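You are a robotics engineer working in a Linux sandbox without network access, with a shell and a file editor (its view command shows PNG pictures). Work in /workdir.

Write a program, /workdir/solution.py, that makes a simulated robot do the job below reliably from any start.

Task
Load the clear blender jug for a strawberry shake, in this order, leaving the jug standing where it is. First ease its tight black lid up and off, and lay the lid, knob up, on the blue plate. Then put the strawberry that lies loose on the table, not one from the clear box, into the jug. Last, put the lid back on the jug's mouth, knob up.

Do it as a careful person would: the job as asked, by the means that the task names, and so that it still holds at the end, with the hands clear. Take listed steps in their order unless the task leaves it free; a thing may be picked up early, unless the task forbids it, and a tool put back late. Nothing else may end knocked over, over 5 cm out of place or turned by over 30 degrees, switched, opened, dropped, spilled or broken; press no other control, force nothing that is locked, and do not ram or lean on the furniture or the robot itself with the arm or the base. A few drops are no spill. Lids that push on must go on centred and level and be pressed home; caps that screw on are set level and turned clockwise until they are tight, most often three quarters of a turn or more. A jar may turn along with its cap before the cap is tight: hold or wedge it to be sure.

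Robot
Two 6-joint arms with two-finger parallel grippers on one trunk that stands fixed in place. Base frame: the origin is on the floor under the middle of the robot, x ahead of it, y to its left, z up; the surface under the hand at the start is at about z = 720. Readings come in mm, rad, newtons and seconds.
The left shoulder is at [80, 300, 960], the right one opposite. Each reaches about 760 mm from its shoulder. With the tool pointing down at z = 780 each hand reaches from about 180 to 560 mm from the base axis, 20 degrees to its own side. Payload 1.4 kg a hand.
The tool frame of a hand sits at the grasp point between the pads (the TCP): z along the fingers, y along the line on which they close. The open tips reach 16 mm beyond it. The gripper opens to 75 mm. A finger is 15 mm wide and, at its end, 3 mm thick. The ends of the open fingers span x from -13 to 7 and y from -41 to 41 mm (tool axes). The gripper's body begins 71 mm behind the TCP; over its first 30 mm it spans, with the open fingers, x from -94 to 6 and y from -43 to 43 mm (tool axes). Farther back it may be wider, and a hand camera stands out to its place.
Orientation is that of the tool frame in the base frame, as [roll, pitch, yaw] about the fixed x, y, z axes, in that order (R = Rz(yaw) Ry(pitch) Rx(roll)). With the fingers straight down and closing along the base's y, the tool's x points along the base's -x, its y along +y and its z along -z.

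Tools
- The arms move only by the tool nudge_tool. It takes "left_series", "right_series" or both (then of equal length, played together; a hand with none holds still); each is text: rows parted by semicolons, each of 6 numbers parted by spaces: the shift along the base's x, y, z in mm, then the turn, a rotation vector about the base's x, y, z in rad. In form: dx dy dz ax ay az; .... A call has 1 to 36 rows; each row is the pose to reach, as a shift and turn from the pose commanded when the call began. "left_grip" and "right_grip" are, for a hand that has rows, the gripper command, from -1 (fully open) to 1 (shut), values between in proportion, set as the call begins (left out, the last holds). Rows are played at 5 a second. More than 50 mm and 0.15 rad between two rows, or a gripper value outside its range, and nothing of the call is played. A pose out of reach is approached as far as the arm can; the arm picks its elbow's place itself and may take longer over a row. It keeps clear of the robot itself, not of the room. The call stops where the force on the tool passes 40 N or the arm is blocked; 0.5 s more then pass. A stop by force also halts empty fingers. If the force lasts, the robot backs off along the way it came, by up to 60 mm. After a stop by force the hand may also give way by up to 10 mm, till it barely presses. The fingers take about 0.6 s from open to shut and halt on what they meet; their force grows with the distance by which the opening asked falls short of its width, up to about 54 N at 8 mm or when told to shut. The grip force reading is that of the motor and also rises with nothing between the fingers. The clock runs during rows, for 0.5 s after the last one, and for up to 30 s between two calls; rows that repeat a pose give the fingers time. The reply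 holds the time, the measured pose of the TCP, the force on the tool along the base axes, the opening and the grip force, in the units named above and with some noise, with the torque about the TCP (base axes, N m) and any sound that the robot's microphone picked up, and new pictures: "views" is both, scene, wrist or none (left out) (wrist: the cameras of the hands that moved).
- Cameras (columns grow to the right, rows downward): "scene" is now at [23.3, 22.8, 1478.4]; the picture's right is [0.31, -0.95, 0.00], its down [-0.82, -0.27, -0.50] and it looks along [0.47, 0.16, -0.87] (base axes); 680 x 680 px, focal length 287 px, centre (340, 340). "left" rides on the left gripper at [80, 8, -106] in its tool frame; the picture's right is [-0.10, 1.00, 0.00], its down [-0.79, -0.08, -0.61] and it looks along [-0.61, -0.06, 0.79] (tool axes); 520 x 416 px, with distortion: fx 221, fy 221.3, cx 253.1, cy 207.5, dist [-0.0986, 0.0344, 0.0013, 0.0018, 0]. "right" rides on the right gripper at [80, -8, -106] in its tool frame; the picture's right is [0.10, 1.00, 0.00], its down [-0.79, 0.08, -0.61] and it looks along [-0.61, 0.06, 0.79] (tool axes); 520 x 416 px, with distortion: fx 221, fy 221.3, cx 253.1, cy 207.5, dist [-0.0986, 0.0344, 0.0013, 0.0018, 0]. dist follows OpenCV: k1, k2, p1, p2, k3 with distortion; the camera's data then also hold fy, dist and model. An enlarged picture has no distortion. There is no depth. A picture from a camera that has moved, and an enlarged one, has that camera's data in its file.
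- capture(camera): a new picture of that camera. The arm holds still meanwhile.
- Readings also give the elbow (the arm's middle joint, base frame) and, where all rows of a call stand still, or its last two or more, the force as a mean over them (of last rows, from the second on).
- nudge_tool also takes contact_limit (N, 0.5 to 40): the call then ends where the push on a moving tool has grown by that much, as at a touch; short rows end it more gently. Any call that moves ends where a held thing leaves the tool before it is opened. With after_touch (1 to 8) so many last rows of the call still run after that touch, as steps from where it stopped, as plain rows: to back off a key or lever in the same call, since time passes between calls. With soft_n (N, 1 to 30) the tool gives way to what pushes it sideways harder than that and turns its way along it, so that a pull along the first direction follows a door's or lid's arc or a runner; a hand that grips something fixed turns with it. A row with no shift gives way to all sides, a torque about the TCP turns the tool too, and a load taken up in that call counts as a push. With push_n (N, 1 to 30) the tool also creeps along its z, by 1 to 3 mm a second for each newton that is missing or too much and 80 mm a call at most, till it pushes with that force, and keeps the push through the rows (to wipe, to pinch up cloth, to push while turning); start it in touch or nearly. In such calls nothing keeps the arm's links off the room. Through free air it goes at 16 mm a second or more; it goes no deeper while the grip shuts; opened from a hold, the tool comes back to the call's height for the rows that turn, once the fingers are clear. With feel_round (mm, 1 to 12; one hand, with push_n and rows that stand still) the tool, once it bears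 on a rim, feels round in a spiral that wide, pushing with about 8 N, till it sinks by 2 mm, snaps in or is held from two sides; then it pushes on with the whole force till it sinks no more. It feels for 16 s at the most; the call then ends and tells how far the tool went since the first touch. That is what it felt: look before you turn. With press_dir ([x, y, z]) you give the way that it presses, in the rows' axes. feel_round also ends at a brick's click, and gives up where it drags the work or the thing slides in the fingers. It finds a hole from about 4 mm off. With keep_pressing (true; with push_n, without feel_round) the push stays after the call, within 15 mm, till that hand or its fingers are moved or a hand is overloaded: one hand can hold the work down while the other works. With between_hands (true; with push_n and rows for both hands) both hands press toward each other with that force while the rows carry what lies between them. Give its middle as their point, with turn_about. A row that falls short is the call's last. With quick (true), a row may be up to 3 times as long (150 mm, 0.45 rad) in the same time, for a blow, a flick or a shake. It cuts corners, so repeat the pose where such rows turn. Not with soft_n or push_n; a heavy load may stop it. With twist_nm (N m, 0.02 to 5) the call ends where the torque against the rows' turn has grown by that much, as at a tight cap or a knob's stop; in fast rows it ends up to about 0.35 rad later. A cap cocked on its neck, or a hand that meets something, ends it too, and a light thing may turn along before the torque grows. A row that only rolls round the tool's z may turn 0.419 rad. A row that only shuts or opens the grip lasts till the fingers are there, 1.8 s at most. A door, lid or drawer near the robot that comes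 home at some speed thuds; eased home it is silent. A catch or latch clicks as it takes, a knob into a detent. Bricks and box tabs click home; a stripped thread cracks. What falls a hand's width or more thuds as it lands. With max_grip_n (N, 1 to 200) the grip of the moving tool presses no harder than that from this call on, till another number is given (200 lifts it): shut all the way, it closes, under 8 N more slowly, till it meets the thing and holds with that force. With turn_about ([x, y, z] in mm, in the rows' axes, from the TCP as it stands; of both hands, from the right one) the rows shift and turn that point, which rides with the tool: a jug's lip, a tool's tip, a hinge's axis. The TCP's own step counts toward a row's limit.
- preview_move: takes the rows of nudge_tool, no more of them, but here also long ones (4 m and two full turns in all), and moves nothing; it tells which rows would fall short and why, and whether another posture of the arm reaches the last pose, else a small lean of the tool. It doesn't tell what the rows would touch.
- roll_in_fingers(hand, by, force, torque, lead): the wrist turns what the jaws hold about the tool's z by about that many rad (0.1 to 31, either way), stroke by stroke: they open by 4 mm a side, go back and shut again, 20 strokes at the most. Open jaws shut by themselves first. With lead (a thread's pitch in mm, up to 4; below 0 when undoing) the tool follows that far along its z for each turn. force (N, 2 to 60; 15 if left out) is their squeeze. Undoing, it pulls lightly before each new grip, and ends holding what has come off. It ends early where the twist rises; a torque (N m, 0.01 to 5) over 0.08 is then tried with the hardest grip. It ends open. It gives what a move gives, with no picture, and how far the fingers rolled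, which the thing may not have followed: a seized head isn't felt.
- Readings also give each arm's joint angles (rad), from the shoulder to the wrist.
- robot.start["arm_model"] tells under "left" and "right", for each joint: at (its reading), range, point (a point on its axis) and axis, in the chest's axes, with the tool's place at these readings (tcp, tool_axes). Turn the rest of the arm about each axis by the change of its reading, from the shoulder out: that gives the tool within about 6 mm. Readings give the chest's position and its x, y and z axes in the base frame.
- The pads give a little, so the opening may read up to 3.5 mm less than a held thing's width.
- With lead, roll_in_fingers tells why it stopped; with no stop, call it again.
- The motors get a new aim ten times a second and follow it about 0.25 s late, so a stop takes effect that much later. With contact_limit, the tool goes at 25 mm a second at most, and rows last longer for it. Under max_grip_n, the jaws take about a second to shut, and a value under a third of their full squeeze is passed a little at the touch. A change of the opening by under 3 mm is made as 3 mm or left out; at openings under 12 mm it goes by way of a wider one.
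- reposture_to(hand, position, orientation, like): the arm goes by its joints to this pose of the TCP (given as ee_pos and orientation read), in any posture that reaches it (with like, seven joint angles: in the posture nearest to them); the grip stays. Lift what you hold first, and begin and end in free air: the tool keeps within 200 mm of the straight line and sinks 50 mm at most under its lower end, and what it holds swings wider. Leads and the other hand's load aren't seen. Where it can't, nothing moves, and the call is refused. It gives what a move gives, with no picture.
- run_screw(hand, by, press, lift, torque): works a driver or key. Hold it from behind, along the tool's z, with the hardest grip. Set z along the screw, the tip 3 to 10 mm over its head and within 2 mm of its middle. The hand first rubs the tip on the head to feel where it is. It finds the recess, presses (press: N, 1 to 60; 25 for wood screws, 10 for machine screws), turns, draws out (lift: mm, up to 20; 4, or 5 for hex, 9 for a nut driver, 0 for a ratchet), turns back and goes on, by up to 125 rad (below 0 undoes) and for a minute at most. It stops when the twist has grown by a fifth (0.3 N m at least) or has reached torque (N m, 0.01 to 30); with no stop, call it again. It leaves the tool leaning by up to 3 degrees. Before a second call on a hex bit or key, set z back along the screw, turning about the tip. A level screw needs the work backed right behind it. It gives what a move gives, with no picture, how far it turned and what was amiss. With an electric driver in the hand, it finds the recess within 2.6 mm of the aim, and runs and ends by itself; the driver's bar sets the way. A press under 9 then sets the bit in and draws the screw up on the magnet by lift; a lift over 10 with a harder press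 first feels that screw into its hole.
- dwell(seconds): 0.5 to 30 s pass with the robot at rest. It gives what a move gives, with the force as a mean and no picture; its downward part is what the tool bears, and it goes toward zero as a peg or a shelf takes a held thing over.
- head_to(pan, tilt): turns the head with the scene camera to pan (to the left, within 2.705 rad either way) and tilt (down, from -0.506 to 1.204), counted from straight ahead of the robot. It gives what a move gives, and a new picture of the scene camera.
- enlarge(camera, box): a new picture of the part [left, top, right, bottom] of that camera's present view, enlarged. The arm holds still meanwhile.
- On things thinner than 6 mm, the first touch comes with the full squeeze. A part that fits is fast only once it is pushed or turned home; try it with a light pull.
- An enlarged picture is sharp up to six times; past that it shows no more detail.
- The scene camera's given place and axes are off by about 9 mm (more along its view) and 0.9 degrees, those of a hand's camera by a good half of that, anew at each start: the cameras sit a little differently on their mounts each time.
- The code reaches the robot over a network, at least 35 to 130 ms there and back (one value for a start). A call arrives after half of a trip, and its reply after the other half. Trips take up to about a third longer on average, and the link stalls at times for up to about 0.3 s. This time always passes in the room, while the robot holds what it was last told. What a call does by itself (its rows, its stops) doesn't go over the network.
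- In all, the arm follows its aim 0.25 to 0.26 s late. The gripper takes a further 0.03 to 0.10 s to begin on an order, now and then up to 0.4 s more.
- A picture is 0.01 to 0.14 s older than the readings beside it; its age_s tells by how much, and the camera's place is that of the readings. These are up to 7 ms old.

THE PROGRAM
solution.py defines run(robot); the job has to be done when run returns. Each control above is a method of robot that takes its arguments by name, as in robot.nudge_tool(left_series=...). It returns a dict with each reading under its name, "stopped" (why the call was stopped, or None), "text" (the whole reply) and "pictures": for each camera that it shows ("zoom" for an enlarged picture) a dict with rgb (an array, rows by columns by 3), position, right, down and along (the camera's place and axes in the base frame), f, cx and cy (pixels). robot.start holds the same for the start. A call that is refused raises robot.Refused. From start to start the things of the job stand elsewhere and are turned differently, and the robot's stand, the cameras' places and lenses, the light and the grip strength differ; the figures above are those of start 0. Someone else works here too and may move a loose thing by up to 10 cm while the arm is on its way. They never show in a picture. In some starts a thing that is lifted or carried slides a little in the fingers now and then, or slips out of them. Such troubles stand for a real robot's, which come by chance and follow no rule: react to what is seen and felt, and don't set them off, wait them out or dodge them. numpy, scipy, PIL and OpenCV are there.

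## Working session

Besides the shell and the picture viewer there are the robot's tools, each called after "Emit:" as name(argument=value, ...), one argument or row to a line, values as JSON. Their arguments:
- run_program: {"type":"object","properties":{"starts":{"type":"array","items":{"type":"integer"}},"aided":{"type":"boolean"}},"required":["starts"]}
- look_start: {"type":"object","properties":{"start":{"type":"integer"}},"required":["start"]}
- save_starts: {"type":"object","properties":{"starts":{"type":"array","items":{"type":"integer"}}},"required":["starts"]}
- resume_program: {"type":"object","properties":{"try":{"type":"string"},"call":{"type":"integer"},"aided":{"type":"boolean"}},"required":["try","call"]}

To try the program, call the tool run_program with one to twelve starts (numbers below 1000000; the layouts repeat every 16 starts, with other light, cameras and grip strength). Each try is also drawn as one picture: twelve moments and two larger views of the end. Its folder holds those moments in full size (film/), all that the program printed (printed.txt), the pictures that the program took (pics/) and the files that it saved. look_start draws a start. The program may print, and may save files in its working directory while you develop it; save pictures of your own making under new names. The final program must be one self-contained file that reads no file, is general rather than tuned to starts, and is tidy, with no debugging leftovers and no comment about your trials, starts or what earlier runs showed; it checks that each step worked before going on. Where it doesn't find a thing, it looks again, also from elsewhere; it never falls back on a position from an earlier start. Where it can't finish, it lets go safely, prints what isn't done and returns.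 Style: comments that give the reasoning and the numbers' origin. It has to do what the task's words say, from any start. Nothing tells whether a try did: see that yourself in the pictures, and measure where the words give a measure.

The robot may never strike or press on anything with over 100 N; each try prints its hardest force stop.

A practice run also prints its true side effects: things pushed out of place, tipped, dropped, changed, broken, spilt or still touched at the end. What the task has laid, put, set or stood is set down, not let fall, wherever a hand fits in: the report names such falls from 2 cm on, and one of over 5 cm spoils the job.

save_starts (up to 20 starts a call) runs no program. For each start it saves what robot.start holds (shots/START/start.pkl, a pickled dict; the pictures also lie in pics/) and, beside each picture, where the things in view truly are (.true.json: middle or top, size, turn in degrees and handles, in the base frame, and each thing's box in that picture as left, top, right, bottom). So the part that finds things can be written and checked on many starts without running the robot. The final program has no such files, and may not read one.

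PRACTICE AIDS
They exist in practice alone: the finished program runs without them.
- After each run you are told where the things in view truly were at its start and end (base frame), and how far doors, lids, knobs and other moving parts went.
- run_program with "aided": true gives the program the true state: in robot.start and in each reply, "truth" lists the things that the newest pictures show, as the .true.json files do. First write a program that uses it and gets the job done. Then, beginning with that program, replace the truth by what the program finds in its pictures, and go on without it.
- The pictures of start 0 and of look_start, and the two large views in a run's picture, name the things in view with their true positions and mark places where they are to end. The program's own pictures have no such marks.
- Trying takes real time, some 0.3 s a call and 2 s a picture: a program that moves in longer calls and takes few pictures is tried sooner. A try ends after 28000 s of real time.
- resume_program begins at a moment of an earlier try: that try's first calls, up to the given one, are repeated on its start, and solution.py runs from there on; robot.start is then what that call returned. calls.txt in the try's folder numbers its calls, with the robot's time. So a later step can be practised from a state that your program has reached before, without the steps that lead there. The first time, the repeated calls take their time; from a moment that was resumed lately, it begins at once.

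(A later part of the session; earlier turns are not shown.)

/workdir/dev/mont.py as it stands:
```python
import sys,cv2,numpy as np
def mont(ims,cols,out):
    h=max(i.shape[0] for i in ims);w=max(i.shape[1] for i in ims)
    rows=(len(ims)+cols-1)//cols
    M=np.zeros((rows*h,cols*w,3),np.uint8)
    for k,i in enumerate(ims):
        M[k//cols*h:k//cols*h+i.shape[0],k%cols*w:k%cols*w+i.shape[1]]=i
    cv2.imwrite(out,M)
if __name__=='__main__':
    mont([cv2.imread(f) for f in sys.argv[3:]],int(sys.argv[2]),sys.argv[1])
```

View /workdir/dev/m0.png

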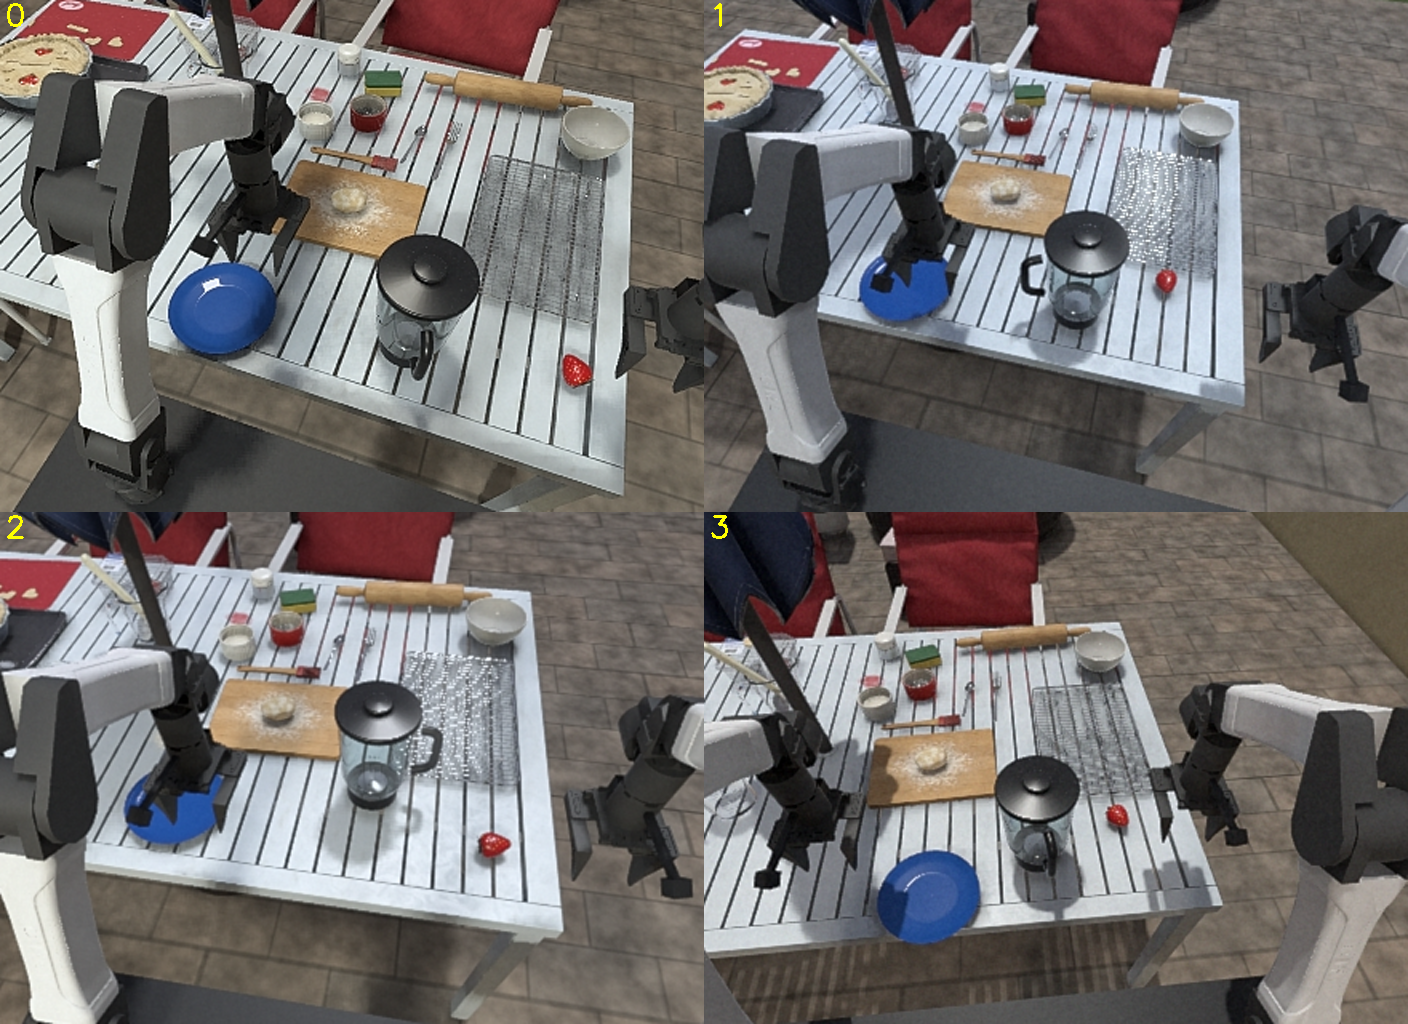

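View /workdir/dev/m1.png

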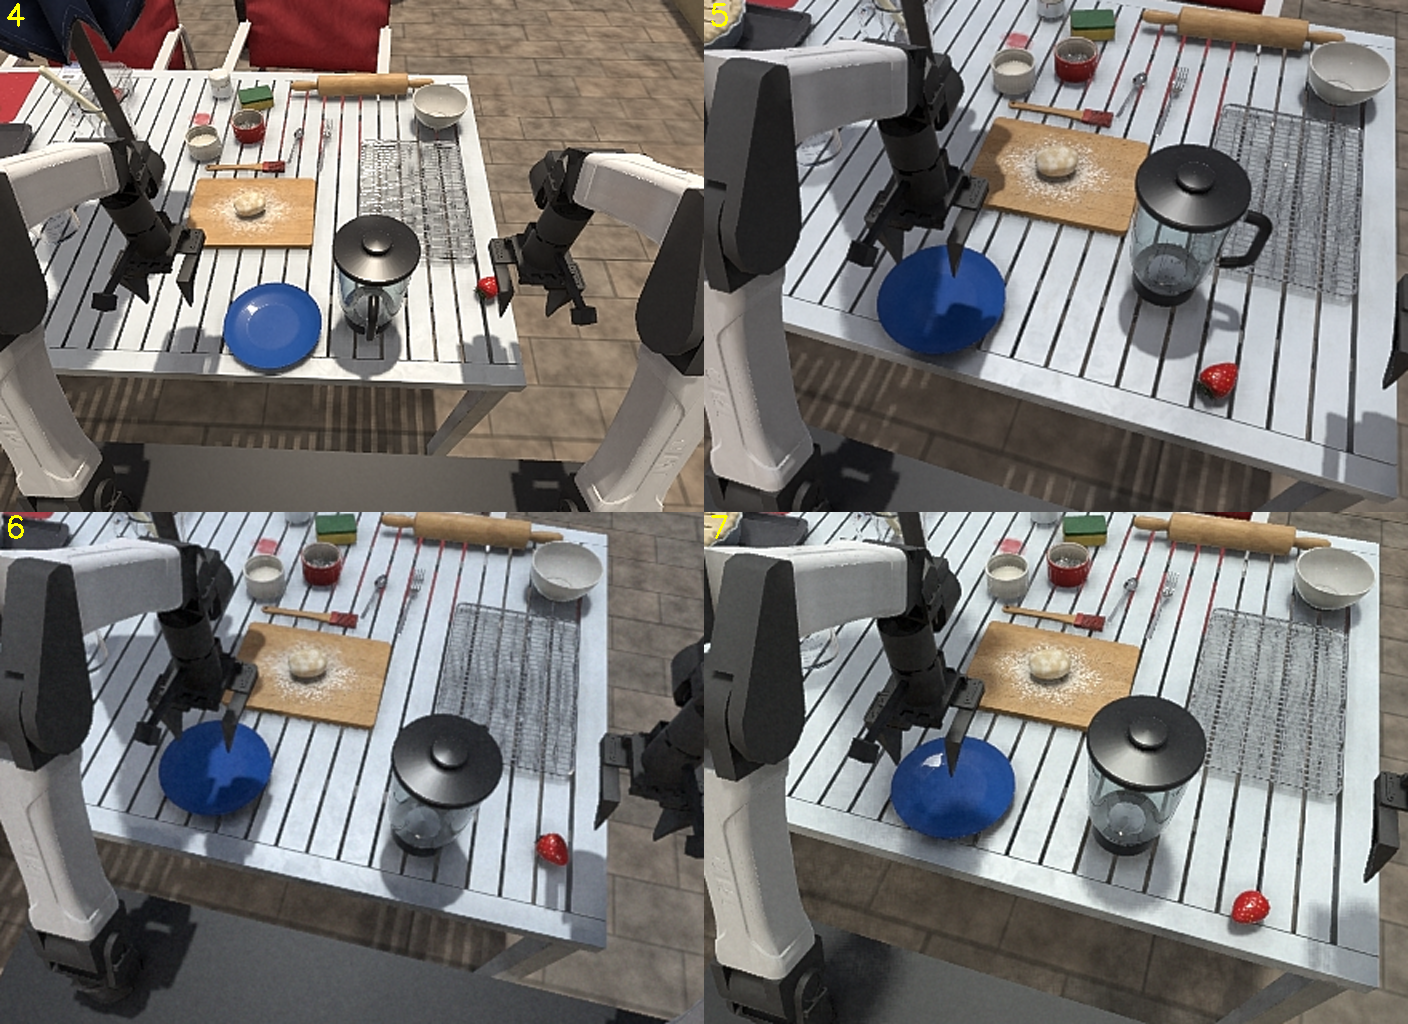

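View /workdir/dev/m2.png

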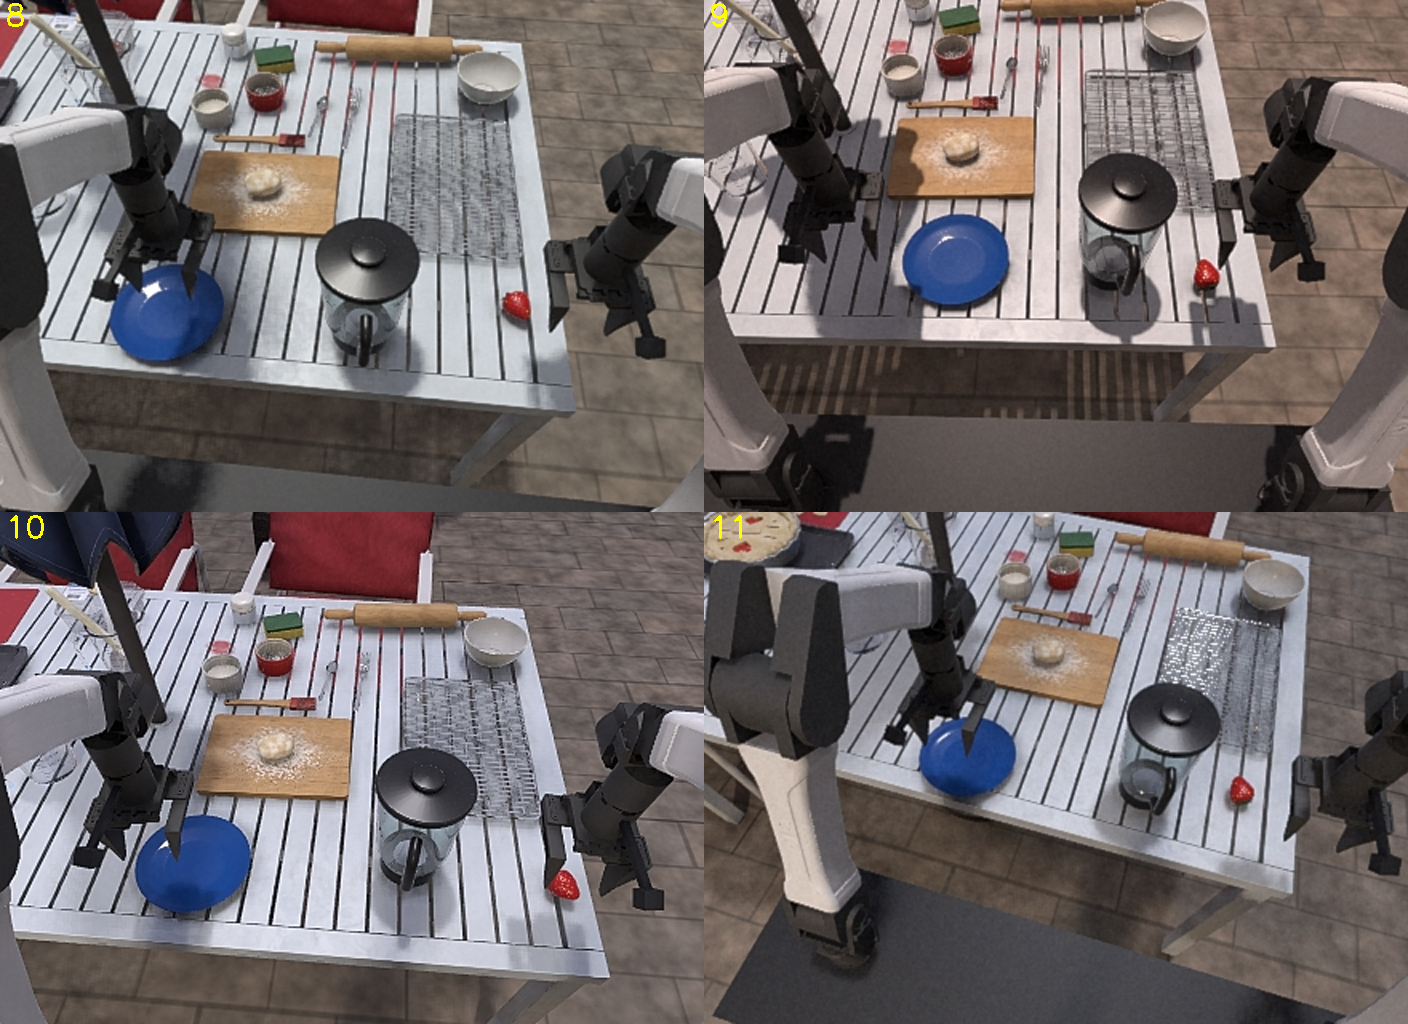

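View /workdir/dev/m3.png

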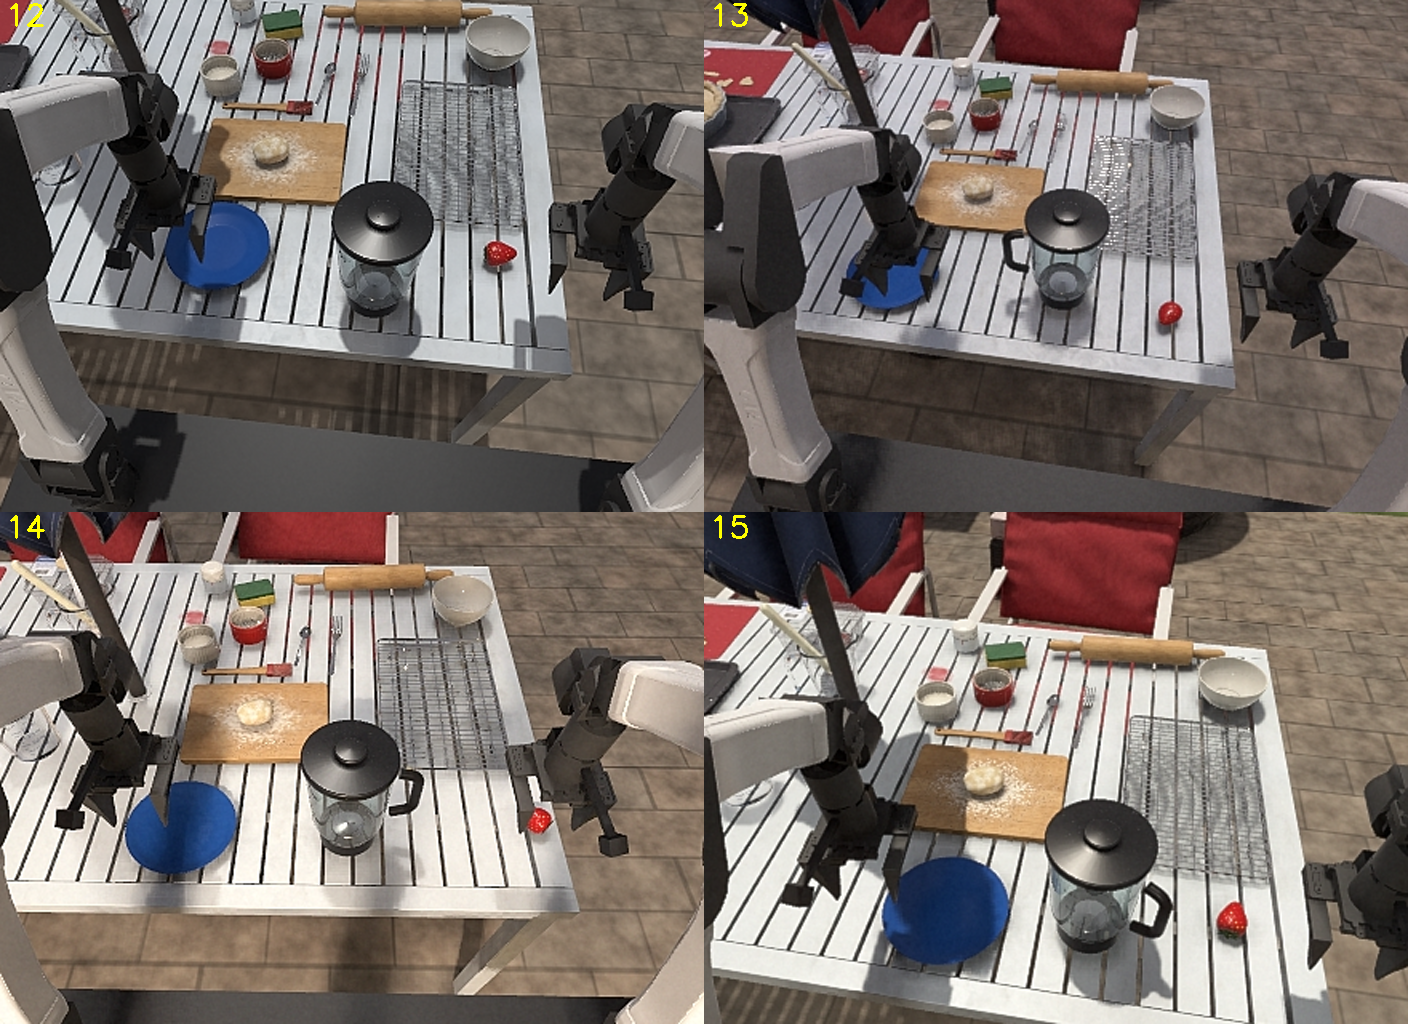

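```bash
cd /workdir; cat > dev/base.py <<'E'
import numpy as np, cv2, pickle
from scipy.spatial.transform import Rotation as Rot
from scipy.optimize import least_squares
np.set_printoptions(precision=2, suppress=True, linewidth=160)
def rv(v): return Rot.from_rotvec(v).as_matrix()
def logR(R): return Rot.from_matrix(R).as_rotvec()
def tool_R(az, tilt, roll=0.0):
    """fingers lean from straight down by tilt toward azimuth az; roll about the tool's z."""
    return rv([0,0,az]) @ rv([0,-tilt,0]) @ np.diag([-1.,1,-1]) @ rv([0,0,roll])
class Arm:
    def __init__(s, robot, side):
        s.robot=robot; s.side=side; s.take(robot.start)
        s.cp=s.p.copy(); s.cR=s.R.copy()
    def take(s,r):
        s.last=r
        s.p=np.array(r[s.side+'_ee_pos'],float); s.R=Rot.from_euler('xyz',r[s.side+'_orientation']).as_matrix()
        s.f=np.array(r[s.side+'_wrist_force']); s.w=r[s.side+'_gripper_width']; s.q=np.array(r[s.side+'_joint angles'])
    def rows(s,p,R,step=35,astep=0.12,n=None):
        d=np.array(p)-s.cp; a=logR(R@s.cR.T)
        if n is None: n=int(max(1,np.ceil(np.linalg.norm(d)/step),np.ceil(np.linalg.norm(a)/astep)))
        return [np.r_[d,a]*(i+1)/n for i in range(n)]
    def play(s,rows,grip=None,**kw):
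        k={s.side+'_series':'; '.join(' '.join('%.4f'%x for x in r) for r in rows)}
        if grip is not None: k[s.side+'_grip']=grip
        r=s.robot.nudge_tool(**k,**kw); s.take(r)
        if r['stopped']:
            s.cp=s.p.copy(); s.cR=s.R.copy()
        else:
            s.cp=s.cp+rows[-1][:3]; s.cR=rv(rows[-1][3:])@s.cR
        print(s.side,'t',r['t'],'cmd',s.cp,'p',s.p,'dR',np.degrees(logR(s.R@s.cR.T)),'f',s.f,'tq',r[s.side+'_torque'],'w',s.w,r[s.side+'_gripper_force'],'stop',r['stopped'])
        return r
    def go(s,p,R=None,step=35,hold=0,**kw):
        R=s.cR if R is None else R
        rows=s.rows(p,R,step); rows+= [rows[-1]]*hold
        return s.play(rows,**kw)
def truth(r,name):
    t=r['truth']
    if isinstance(t,dict): 
        t=t.get('things',t)
    for x in t:
        if x['name']==name: return x
E
cat dev/base.py > solution.py; cat >> solution.py <<'E'
def run(robot):
    print(robot.start['truth'])
    L=Arm(robot,'left'); Rr=Arm(robot,'right')
    lid=truth(robot.start,'blender lid'); c=np.array(lid['centre'])
    b=lid['box']; mx=(b[0]+b[2])/2; my=(b[1]+b[3])/2+15
    r=robot.enlarge(camera='scene',box=[mx-57,my-57,mx+57,my+57]); print(r['text']); print({k:v for k,v in r['pictures']['zoom'].items() if k!='rgb'}, r['pictures']['zoom']['rgb'].shape)
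    for A,sg in ((L,1),(Rr,-1)):
        base=np.array([60,300*sg,0]); d=c-base; az=np.arctan2(d[1],d[0]); u=np.array([np.cos(az),np.sin(az),0])
        r=A.go(A.cp+[0,0,100]); print(r['text'])
        r=A.go(c-u*170+[0,0,40],tool_R(az,np.radians(45)),views='both'); print(r['text'])
        r=A.go(c-u*110+[0,0,40],tool_R(az,np.radians(45)),views='both')
        r=robot.enlarge(camera=A.side,box=[130,80,390,288]);print({k:v for k,v in r['pictures']['zoom'].items() if k!='rgb'}, r['pictures']['zoom']['rgb'].shape)
        r=A.go(c-u*110+[0,0,-20],tool_R(az,np.radians(45)),views='both')
        r=robot.enlarge(camera=A.side,box=[130,80,390,288])
        r=A.go(c-u*250+[0,0,-20],tool_R(az,np.radians(30)),views='both')
E
```

```text
(no output)
```

Emit:
run_program(
  starts=[14],
  aided=true,
)

```text
start 14: the program crashed; ended at 0 s after 0 calls; force stops 0; side effects: none; picture: runs/002_start14/film.png
truly, at the start (base frame, mm): blender lid middle [482.0, -12.0, 932.0], turned -93.0 degrees; side plate middle [481.0, 291.0, 730.0], turned 121.0 degrees; strawberry middle [503.0, -352.0, 742.0], turned -127.0 degrees; blender jug middle [481.0, -37.0, 823.0], turned -93.0 degrees; dough ball middle [755.0, 182.0, 753.0]; pastry board middle [750.0, 180.0, 728.0], turned -88.0 degrees
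truly, at the end (base frame, mm): blender lid middle [482.0, -12.0, 932.0], turned -93.0 degrees; side plate middle [481.0, 291.0, 730.0], turned 121.0 degrees; strawberry middle [503.0, -352.0, 742.0], turned -127.0 degrees; blender jug middle [481.0, -37.0, 823.0], turned -93.0 degrees; dough ball middle [755.0, 182.0, 753.0]; pastry board middle [750.0, 180.0, 728.0], turned -88.0 degrees
[{'name': 'blender lid', 'centre': [482.0, -12.0, 932.0], 'size': [148.0, 144.0, 39.0], 'yaw': -93.0, 'tilt': 0, 'foot_top_z': [913.0, 952.0], 'handles': [[482.0, -12.0, 946.0]]}, {'name': 'side plate', 'centre': [481.0, 291.0, 730.0], 'size': [200.0, 197.0, 20.0], 'yaw': 121.0, 'tilt': 0, 'foot_top_z': [720.0, 740.0]}, {'name': 'strawberry', 'centre': [503.0, -352.0, 742.0], 'size': [55.0, 46.0, 43.0], 'yaw': -127.0, 'tilt': 0, 'foot_top_z': [720.0, 763.0]}, {'name': 'blender jug', 'centre': [481.0, -37.0, 823.0], 'size': [190.0, 136.0, 205.0], 'yaw': -93.0, 'tilt': 0, 'foot_top_z': [720.0, 925.0], 'handles': [[477.0, -120.0, 847.0]]}, {'name': 'dough ball', 'centre': [755.0, 182.0, 753.0], 'corners': [[781.0, 155.0, 756.0], [770.0, 215.0, 746.0], [719.0, 193.0, 755.0], [743.0, 148.0, 760.0]], 'top_z': 774.0}, {'name': 'pastry board', 'centre': [750.0, 180.0, 728.0], 'size': [300.0, 220.0, 16.0], 'yaw': -88.0, 'tilt': 0, 'foot_top_z': [720.0, 736.0]}]
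Traceback (most recent call last):
  File "solution.py", line 46, in run
    b=lid['box']; mx=(b[0]+b[2])/2; my=(b[1]+b[3])/2+15
      ~~~^^^^^^^
KeyError: 'box'
```

```bash
cd /workdir; cat >> dev/base.py <<'E'
def project(pic,P):
    d=np.asarray(P,float)-pic['position']
    x=d@pic['right']/(d@pic['along']); y=d@pic['down']/(d@pic['along'])
    if 'dist' in pic:
        k1,k2,p1,p2,k3=pic['dist']; r2=x*x+y*y; g=1+k1*r2+k2*r2*r2+k3*r2**3
        x,y=x*g+2*p1*x*y+p2*(r2+2*x*x), y*g+p1*(r2+2*y*y)+2*p2*x*y
    return np.stack([pic['cx']+pic['f']*x, pic['cy']+pic.get('fy',pic['f'])*y],-1)
E
cat dev/base.py > solution.py; cat >> solution.py <<'E'
def run(robot):
    L=Arm(robot,'left'); Rr=Arm(robot,'right')
    lid=truth(robot.start,'blender lid'); c=np.array(lid['centre'])
    mx,my=project(robot.start['pictures']['scene'],c-[0,0,70])
    r=robot.enlarge(camera='scene',box=[mx-57,my-57,mx+57,my+57]); print(r['text']); print({k:v for k,v in r['pictures']['zoom'].items() if k!='rgb'}, r['pictures']['zoom']['rgb'].shape)
    for A,sg in ((L,1),(Rr,-1)):
        base=np.array([60,300*sg,0]); d=c-base; az=np.arctan2(d[1],d[0]); u=np.array([np.cos(az),np.sin(az),0])
        r=A.go(A.cp+[0,0,100])
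        r=A.go(c-u*170+[0,0,40],tool_R(az,np.radians(45)),views='both')
        r=A.go(c-u*110+[0,0,40],tool_R(az,np.radians(45)),views='both')
        r=robot.enlarge(camera=A.side,box=[130,80,390,288]);print({k:v for k,v in r['pictures']['zoom'].items() if k!='rgb'}, r['pictures']['zoom']['rgb'].shape)
        r=A.go(c-u*110+[0,0,-20],tool_R(az,np.radians(45)),views='both')
        r=robot.enlarge(camera=A.side,box=[130,80,390,288])
        r=A.go(c-u*250+[0,0,-20],tool_R(az,np.radians(30)),views='both')
E
```

```text
(no output)
```

Emit:
run_program(
  starts=[14],
  aided=true,
)

```text
start 14: the program ran to its end; ended at 15 s after 15 calls; force stops 0; side effects: none; picture: runs/003_start14/film.png
truly, at the start (base frame, mm): blender lid middle [482.0, -12.0, 932.0], turned -93.0 degrees; side plate middle [481.0, 291.0, 730.0], turned 121.0 degrees; strawberry middle [503.0, -352.0, 742.0], turned -127.0 degrees; blender jug middle [481.0, -37.0, 823.0], turned -93.0 degrees; dough ball middle [755.0, 182.0, 753.0]; pastry board middle [750.0, 180.0, 728.0], turned -88.0 degrees
truly, at the end (base frame, mm): blender lid middle [482.0, -12.0, 932.0], turned -93.0 degrees; side plate middle [481.0, 291.0, 730.0], turned 121.0 degrees; strawberry middle [503.0, -352.0, 742.0], turned -127.0 degrees; blender jug middle [481.0, -37.0, 823.0], turned -93.0 degrees
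5.96 times; it has an f, cx and cy of its own
{'position': array([  28.7,    1. , 1480.1]), 'right': array([ 0.01, -1.  ,  0.  ]), 'down': array([-0.85, -0.01, -0.52]), 'along': array([ 0.52,  0.01, -0.85]), 'f': 1770.9, 'cx': 295.9, 'cy': 495.1, 'age_s': 0.021} (680, 680, 3)
left t 1.2 cmd [399.  298.3 989.6] p [396.2 298.7 984.7] dR [0.   0.69 0.  ] f [-4.2  0.5 -3.2] tq [-0.02, -0.06, 0.01] w 75.0 0.1 stop None
left t 3.8 cmd [345.3   89.06 972.  ] p [345.7  90.8 970.3] dR [0.03 0.5  0.14] f [-1.2  0.7 -1.6] tq [-0.02, -0.05, 0.09] w 75.0 0.0 stop None
left t 4.8 cmd [393.55  53.39 972.  ] p [391.   54.8 971.7] dR [-0.    0.24 -0.14] f [-4.8  5.6 -2.1] tq [0.0, -0.02, -0.04] w 75.0 0.0 stop None
{'position': array([290.5, 140.6, 990.9]), 'right': array([0.65, 0.76, 0.07]), 'down': array([ 0.06, -0.14,  0.99]), 'along': array([ 0.76, -0.64, -0.13]), 'f': 416.9, 'cx': 246.8, 'cy': 257.2, 'age_s': 0.044} (417, 520, 3)
left t 5.8 cmd [393.55  53.39 912.  ] p [394.9  51.5 916.5] dR [-0.54 -0.35 -0.28] f [ 0.  -0.2  3.4] tq [0.07, 0.1, 0.01] w 75.0 0.0 stop None
left t 7.4 cmd [280.98 136.62 912.  ] p [281.5 134.1 911. ] dR [-0.34  0.01  0.01] f [-0.9 -0.9 -0.3] tq [-0.08, -0.07, 0.02] w 75.0 0.0 stop None
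right t 8.6 cmd [ 398.  -302.1  987.4] p [ 397.5 -302.4  982.7] dR [0.06 0.92 0.06] f [-0.7 -0.2 -2. ] tq [0.01, -0.03, 0.0] w 75.0 0.1 stop None
right t 10.9 cmd [ 341.58 -107.83  972.  ] p [ 342.3 -106.7  971.7] dR [-0.28  0.67  0.13] f [3.5 0.9 3.1] tq [-0.07, 0.11, 0.07] w 75.0 0.0 stop None
right t 11.9 cmd [391.14 -74.01 972.  ] p [388.8 -75.1 969.8] dR [-0.51  0.72 -0.26] f [-4.3 -2.5 -1.5] tq [-0.04, 0.05, -0.02] w 75.0 0.0 stop None
{'position': array([ 284.4, -154.4,  989.8]), 'right': array([-0.62,  0.78, -0.07]), 'down': array([0.07, 0.14, 0.99]), 'along': array([ 0.78,  0.6 , -0.14]), 'f': 416.9, 'cx': 246.8, 'cy': 257.2, 'age_s': 0.042} (417, 520, 3)
right t 13.0 cmd [391.14 -74.01 912.  ] p [392.7 -72.9 918. ] dR [-0.   -0.11 -0.19] f [-0.4  1.6  2.3] tq [-0.05, 0.12, -0.04] w 75.0 0.0 stop None
right t 14.6 cmd [ 275.51 -152.93  912.  ] p [ 278.4 -152.1  916.1] dR [-0.08 -0.64  0.42] f [ 0.1 -1.2 -1.6] tq [0.06, -0.05, 0.06] w 75.0 0.1 stop None
```

View /workdir/runs/003_start14/film.png

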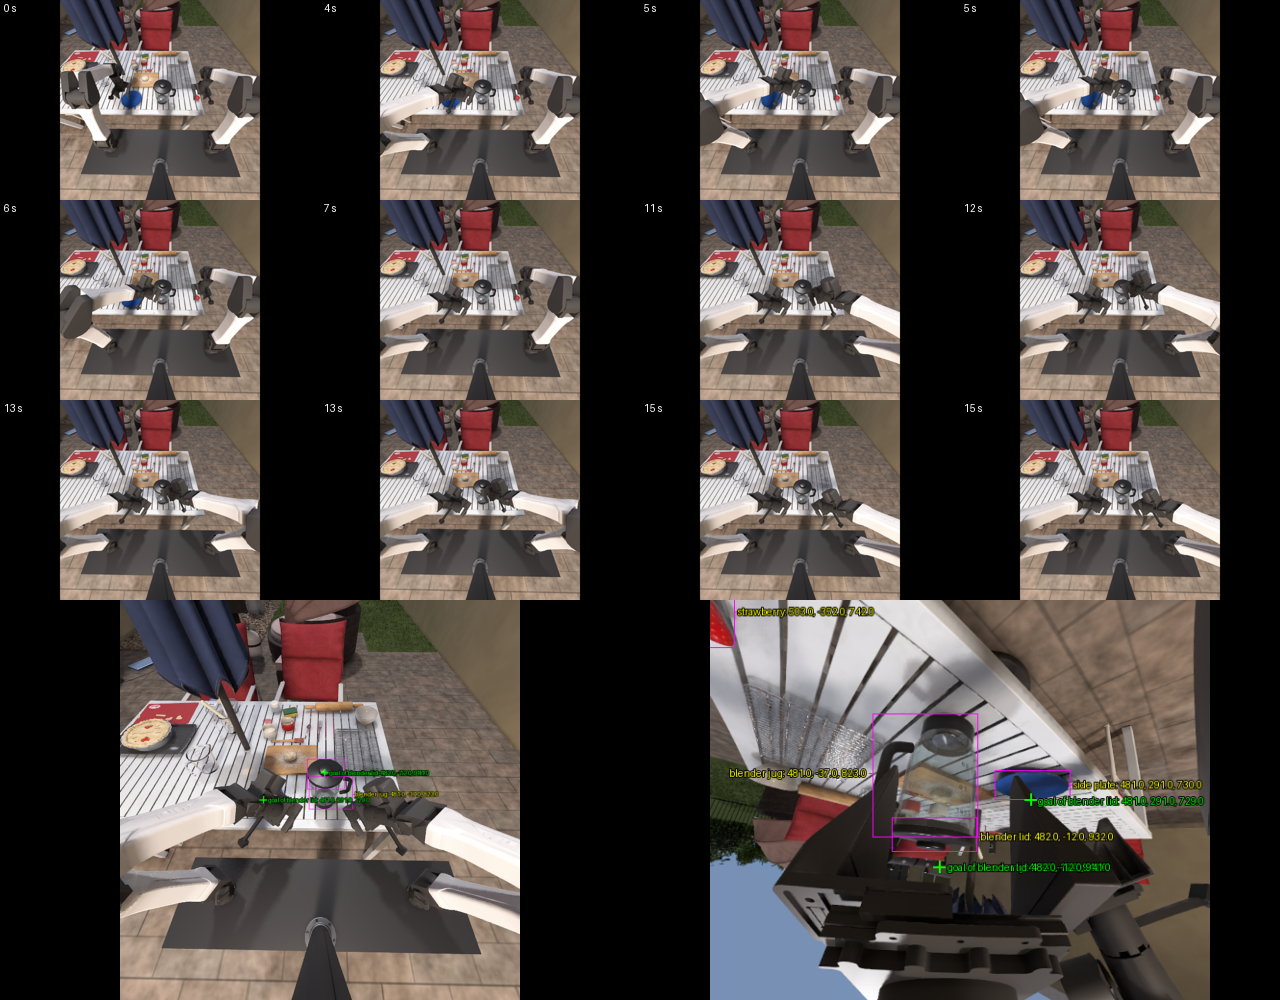

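View /workdir/runs/003_start14/pics/001_zoom.png

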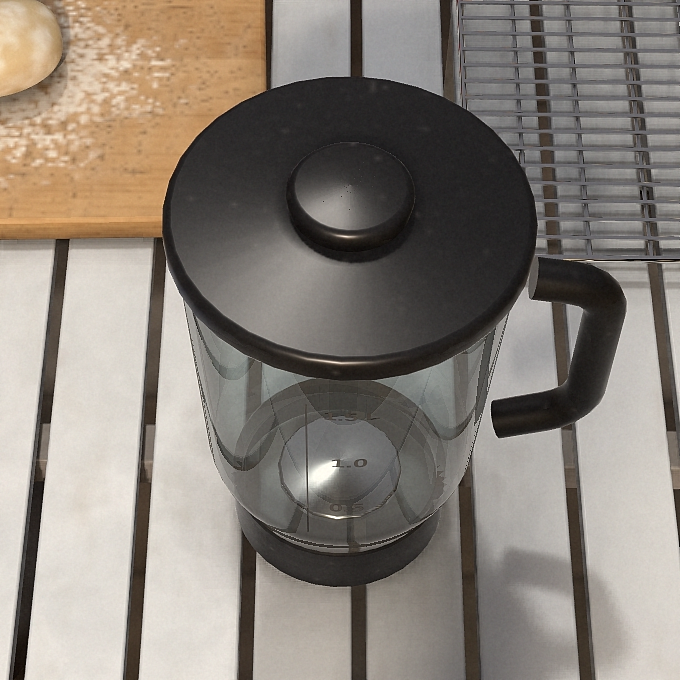

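```bash
cd /workdir/runs/003_start14/pics; python3 - <<'E'
import sys; sys.path.insert(0,'/workdir/dev')
from mont import *
mont([cv2.imread(f+'.png')[::-1,::-1] for f in '004_left 005_zoom 006_left 007_zoom 013_right 014_zoom'.split()],3,'/workdir/dev/m.png')
E
```

```text
(no output)
```

View /workdir/dev/m.png

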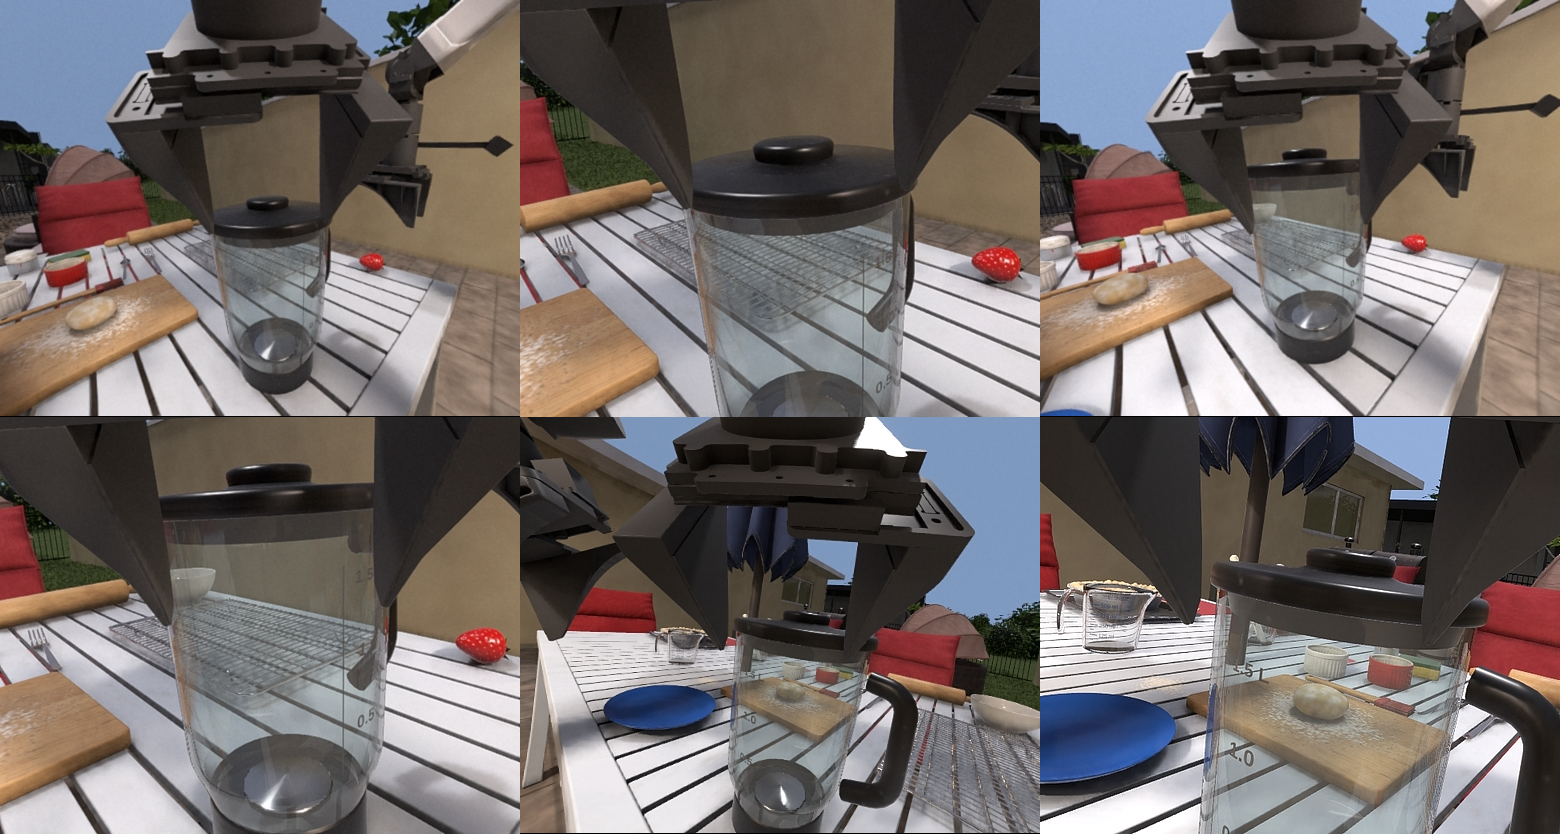

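```bash
cd /workdir; cat dev/base.py > solution.py; cat >> solution.py <<'E'
def show(r):
    for n in ('blender lid','blender jug'):
        t=truth(r,n)
        if t: print('     ',n,t['centre'],t['tilt'],t['yaw'],t['foot_top_z'],end='')
    print()
    for l in r['text'].split('\n'):
        if not l.startswith(('left_','right_','t:','chest','head')): print('      |',l[:300])
def run(robot):
    A=Arm(robot,'left')
    lid=truth(robot.start,'blender lid'); c=np.array(lid['centre'])
    base=np.array([60,300,0]); d=c-base; az=np.arctan2(d[1],d[0]); u=np.array([np.cos(az),np.sin(az),0])
    A.go(A.cp+[0,0,120])
    R=tool_R(az,np.radians(45))
    r=A.go(c-u*3+[0,0,60],R,views='wrist')
    A.go(A.cp+(c-u*3+[0,0,60]-A.p),R)
    r=A.go(A.cp+[0,0,-55],R,step=5,contact_limit=4,views='both'); show(r)
    r=A.go(A.cp+[0,0,1],R,grip=1,hold=4,views='both'); show(r)
    for i in range(12):
        r=A.go(A.cp+[0,0,5],R,step=2.5,hold=2,views='wrist'); show(r)
E
```

```text
(no output)
```

Emit:
run_program(
  starts=[14],
  aided=true,
)

```text
start 14: the program ran to its end; ended at 24 s after 17 calls; force stops 0; side effects: none; picture: runs/004_start14/film.png
truly, at the start (base frame, mm): blender lid middle [482.0, -12.0, 932.0], turned -93.0 degrees; side plate middle [481.0, 291.0, 730.0], turned 121.0 degrees; strawberry middle [503.0, -352.0, 742.0], turned -127.0 degrees; blender jug middle [481.0, -37.0, 823.0], turned -93.0 degrees; dough ball middle [755.0, 182.0, 753.0]; pastry board middle [750.0, 180.0, 728.0], turned -88.0 degrees
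truly, at the end (base frame, mm): blender lid middle [482.0, -12.0, 932.0], turned -93.0 degrees; side plate middle [481.0, 291.0, 730.0], turned 121.0 degrees; strawberry middle [503.0, -352.0, 742.0], turned -127.0 degrees; blender jug middle [481.0, -37.0, 823.0], turned -93.0 degrees; dough ball middle [755.0, 182.0, 753.0]
| left joints allow a turn about the tool's z of: [2.094, -2.094]
left t 15.6 cmd [ 481.3  -11.1 1020.7] p [ 481.4  -11.2 1025.3] dR [-0.11 -0.39 -0.08] f [-5.1  3.  -1.5] tq [-0.06, -0.02, -0.03] w 0.0 43.2 stop None
      blender lid [482.0, -12.0, 932.0] 0 -93.0 [913.0, 952.0]      blender jug [481.0, -37.0, 823.0] 0 -93.0 [720.0, 925.0]
      | left joints allow a turn about the tool's z of: [2.094, -2.094]
left t 17.0 cmd [ 481.3  -11.1 1025.7] p [ 481.8  -11.5 1030.4] dR [-0.18 -0.48 -0.08] f [-5.5  4.7 -2.6] tq [-0.08, -0.06, -0.03] w 0.0 42.7 stop None
      blender lid [482.0, -12.0, 932.0] 0 -93.0 [913.0, 952.0]      blender jug [481.0, -37.0, 823.0] 0 -93.0 [720.0, 925.0]
      | left joints allow a turn about the tool's z of: [2.094, -2.094]
left t 18.4 cmd [ 481.3  -11.1 1030.7] p [ 482.2  -11.3 1035.9] dR [-0.18 -0.48 -0.08] f [-4.9  3.7 -3.3] tq [-0.06, -0.03, 0.02] w 0.0 43.3 stop None
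      blender lid [482.0, -12.0, 932.0] 0 -93.0 [913.0, 952.0]      blender jug [481.0, -37.0, 823.0] 0 -93.0 [720.0, 925.0]
      | left joints allow a turn about the tool's z of: [2.094, -2.094]
left t 19.8 cmd [ 481.3  -11.1 1035.7] p [ 482.2  -11.8 1040.6] dR [-0.25 -0.57 -0.08] f [-4.3  3.4 -3. ] tq [-0.06, -0.05, 0.0] w 0.0 43.6 stop None
      blender lid [482.0, -12.0, 932.0] 0 -93.0 [913.0, 952.0]      blender jug [481.0, -37.0, 823.0] 0 -93.0 [720.0, 925.0]
      | left joints allow a turn about the tool's z of: [2.094, -2.094]
left t 21.1 cmd [ 481.3  -11.1 1040.7] p [ 482.   -12.3 1045.9] dR [-0.25 -0.57 -0.19] f [-5.   2.9 -3.4] tq [-0.1, -0.04, 0.02] w 0.0 43.2 stop None
      blender lid [482.0, -12.0, 932.0] 0 -93.0 [913.0, 952.0]      blender jug [481.0, -37.0, 823.0] 0 -93.0 [720.0, 925.0]
      | left joints allow a turn about the tool's z of: [2.094, -2.094]
left t 22.5 cmd [ 481.3  -11.1 1045.7] p [ 481.8  -11.9 1051.2] dR [-0.25 -0.57 -0.19] f [-4.9  3.4 -3.1] tq [-0.02, -0.07, 0.0] w 0.0 42.9 stop None
      blender lid [482.0, -12.0, 932.0] 0 -93.0 [913.0, 952.0]      blender jug [481.0, -37.0, 823.0] 0 -93.0 [720.0, 925.0]
      | left joints allow a turn about the tool's z of: [2.094, -2.094]
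left t 23.8 cmd [ 481.3  -11.1 1050.7] p [ 481.7  -11.8 1055.8] dR [-0.25 -0.57 -0.19] f [-4.2  3.8 -3. ] tq [-0.03, -0.06, 0.0] w 0.0 43.0 stop None
      blender lid [482.0, -12.0, 932.0] 0 -93.0 [913.0, 952.0]      blender jug [481.0, -37.0, 823.0] 0 -93.0 [720.0, 925.0]
      | left joints allow a turn about the tool's z of: [2.094, -2.094]
```

```bash
cd /workdir; head -16 runs/004_start14/printed.txt; cd runs/004_start14/pics; python3 - <<'E'
import sys; sys.path.insert(0,'/workdir/dev')
from mont import *
mont([cv2.imread(f+'.png')[::-1,::-1] for f in '002_left 004_left 005_left'.split()],3,'/workdir/dev/m.png')
E
```

```text
left t 1.4 cmd [ 399.   298.3 1009.6] p [ 399.6  299.  1010.9] dR [-0.01 -1.09 -0.  ] f [-7.4  0.4 -3.5] tq [-0.02, -0.11, 0.02] w 75.0 0.1 stop None
left t 3.9 cmd [479.59 -10.22 992.  ] p [477.4  -7.6 994.4] dR [-0.33  0.41  0.18] f [ 1.5 -0.4  1.1] tq [0.06, 0.1, 0.06] w 75.0 0.0 stop None
left t 4.7 cmd [481.78 -12.83 989.6 ] p [479.8  -9.8 989.6] dR [-0.16  0.5   0.15] f [-4.9  4.7 -1.6] tq [-0.01, 0.02, 0.04] w 75.0 0.0 stop None
left t 5.9 cmd [481.3 -11.1 989.7] p [481.3 -11.1 989.7] dR [0. 0. 0.] f [-4.7  3.2 -3.1] tq [-0.06, 0.02, -0.07] w 75.0 0.0 stop stopped in row 3 (left hand): the force on the tool changed by as much as was asked; the commanded pose now lies on the row's line, as far along as the tool got
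      blender lid [482.0, -12.0, 932.0] 0 -93.0 [913.0, 952.0]      blender jug [481.0, -37.0, 823.0] 0 -93.0 [720.0, 925.0]
      | left joints allow a turn about the tool's z of: [2.094, -2.094]
      | stopped in row 3 (left hand): the force on the tool changed by as much as was asked; the commanded pose now lies on the row's line, as far along as the tool got
left t 7.4 cmd [481.3 -11.1 990.7] p [481.8 -11.7 993.5] dR [-0.01 -0.25  0.03] f [-3.4  2.1 -1.1] tq [-0.06, -0.02, 0.03] w 0.0 43.0 stop None
      blender lid [482.0, -12.0, 932.0] 0 -93.0 [913.0, 952.0]      blender jug [481.0, -37.0, 823.0] 0 -93.0 [720.0, 925.0]
      | left joints allow a turn about the tool's z of: [2.094, -2.094]
left t 8.8 cmd [481.3 -11.1 995.7] p [481.5 -11.5 997.7] dR [ 0.06 -0.16 -0.08] f [-2.1  2.7 -1.5] tq [-0.07, -0.01, 0.02] w 0.0 43.0 stop None
      blender lid [482.0, -12.0, 932.0] 0 -93.0 [913.0, 952.0]      blender jug [481.0, -37.0, 823.0] 0 -93.0 [720.0, 925.0]
      | left joints allow a turn about the tool's z of: [2.094, -2.094]
left t 10.2 cmd [ 481.3  -11.1 1000.7] p [ 481.7  -11.6 1002.5] dR [ 0.06 -0.16 -0.08] f [-3.   2.3 -1.9] tq [-0.02, -0.06, 0.03] w 0.0 42.9 stop None
      blender lid [482.0, -12.0, 932.0] 0 -93.0 [913.0, 952.0]      blender jug [481.0, -37.0, 823.0] 0 -93.0 [720.0, 925.0]
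      | left joints allow a turn about the tool's z of: [2.094, -2.094]
```

View /workdir/dev/m.png

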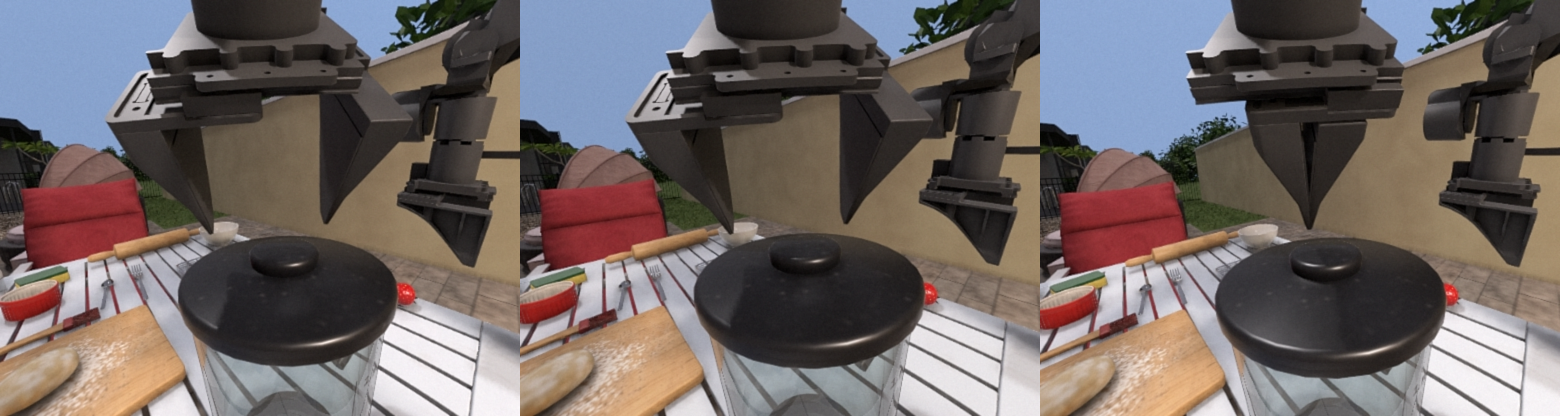

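```bash
cd /workdir; cat >> dev/base.py <<'E'
def show(r,names=('blender lid','blender jug')):
    for n in names:
        t=truth(r,n)
        if t: print('     ',n,t['centre'],t['tilt'],t['yaw'],end='')
    print()
    for l in r['text'].split('\n'):
        if not l.startswith(('left','right','t:','chest','head','stopped')): print('      |',l[:200])
E
cat dev/base.py > solution.py; cat >> solution.py <<'E'
def run(robot):
    A=Arm(robot,'left')
    lid=truth(robot.start,'blender lid'); c=np.array(lid['centre'])
    base=np.array([60,300,0]); d=c-base; az=np.arctan2(d[1],d[0]); u=np.array([np.cos(az),np.sin(az),0])
    A.go(A.cp+[0,0,120])
    R=tool_R(az,np.radians(45))
    r=A.go(c-u*3+[0,0,60],R)
    for i in range(10):
        r=A.go(A.cp+[0,0,-5],R,step=5,hold=1)
    r=A.go(A.cp+[0,0,3],R,grip=1,hold=4,views='wrist'); show(r)
    for i in range(12):
        r=A.go(A.cp+[0,0,5],R,step=2.5,hold=2,views='wrist'); show(r)
E
```

```text
(no output)
```

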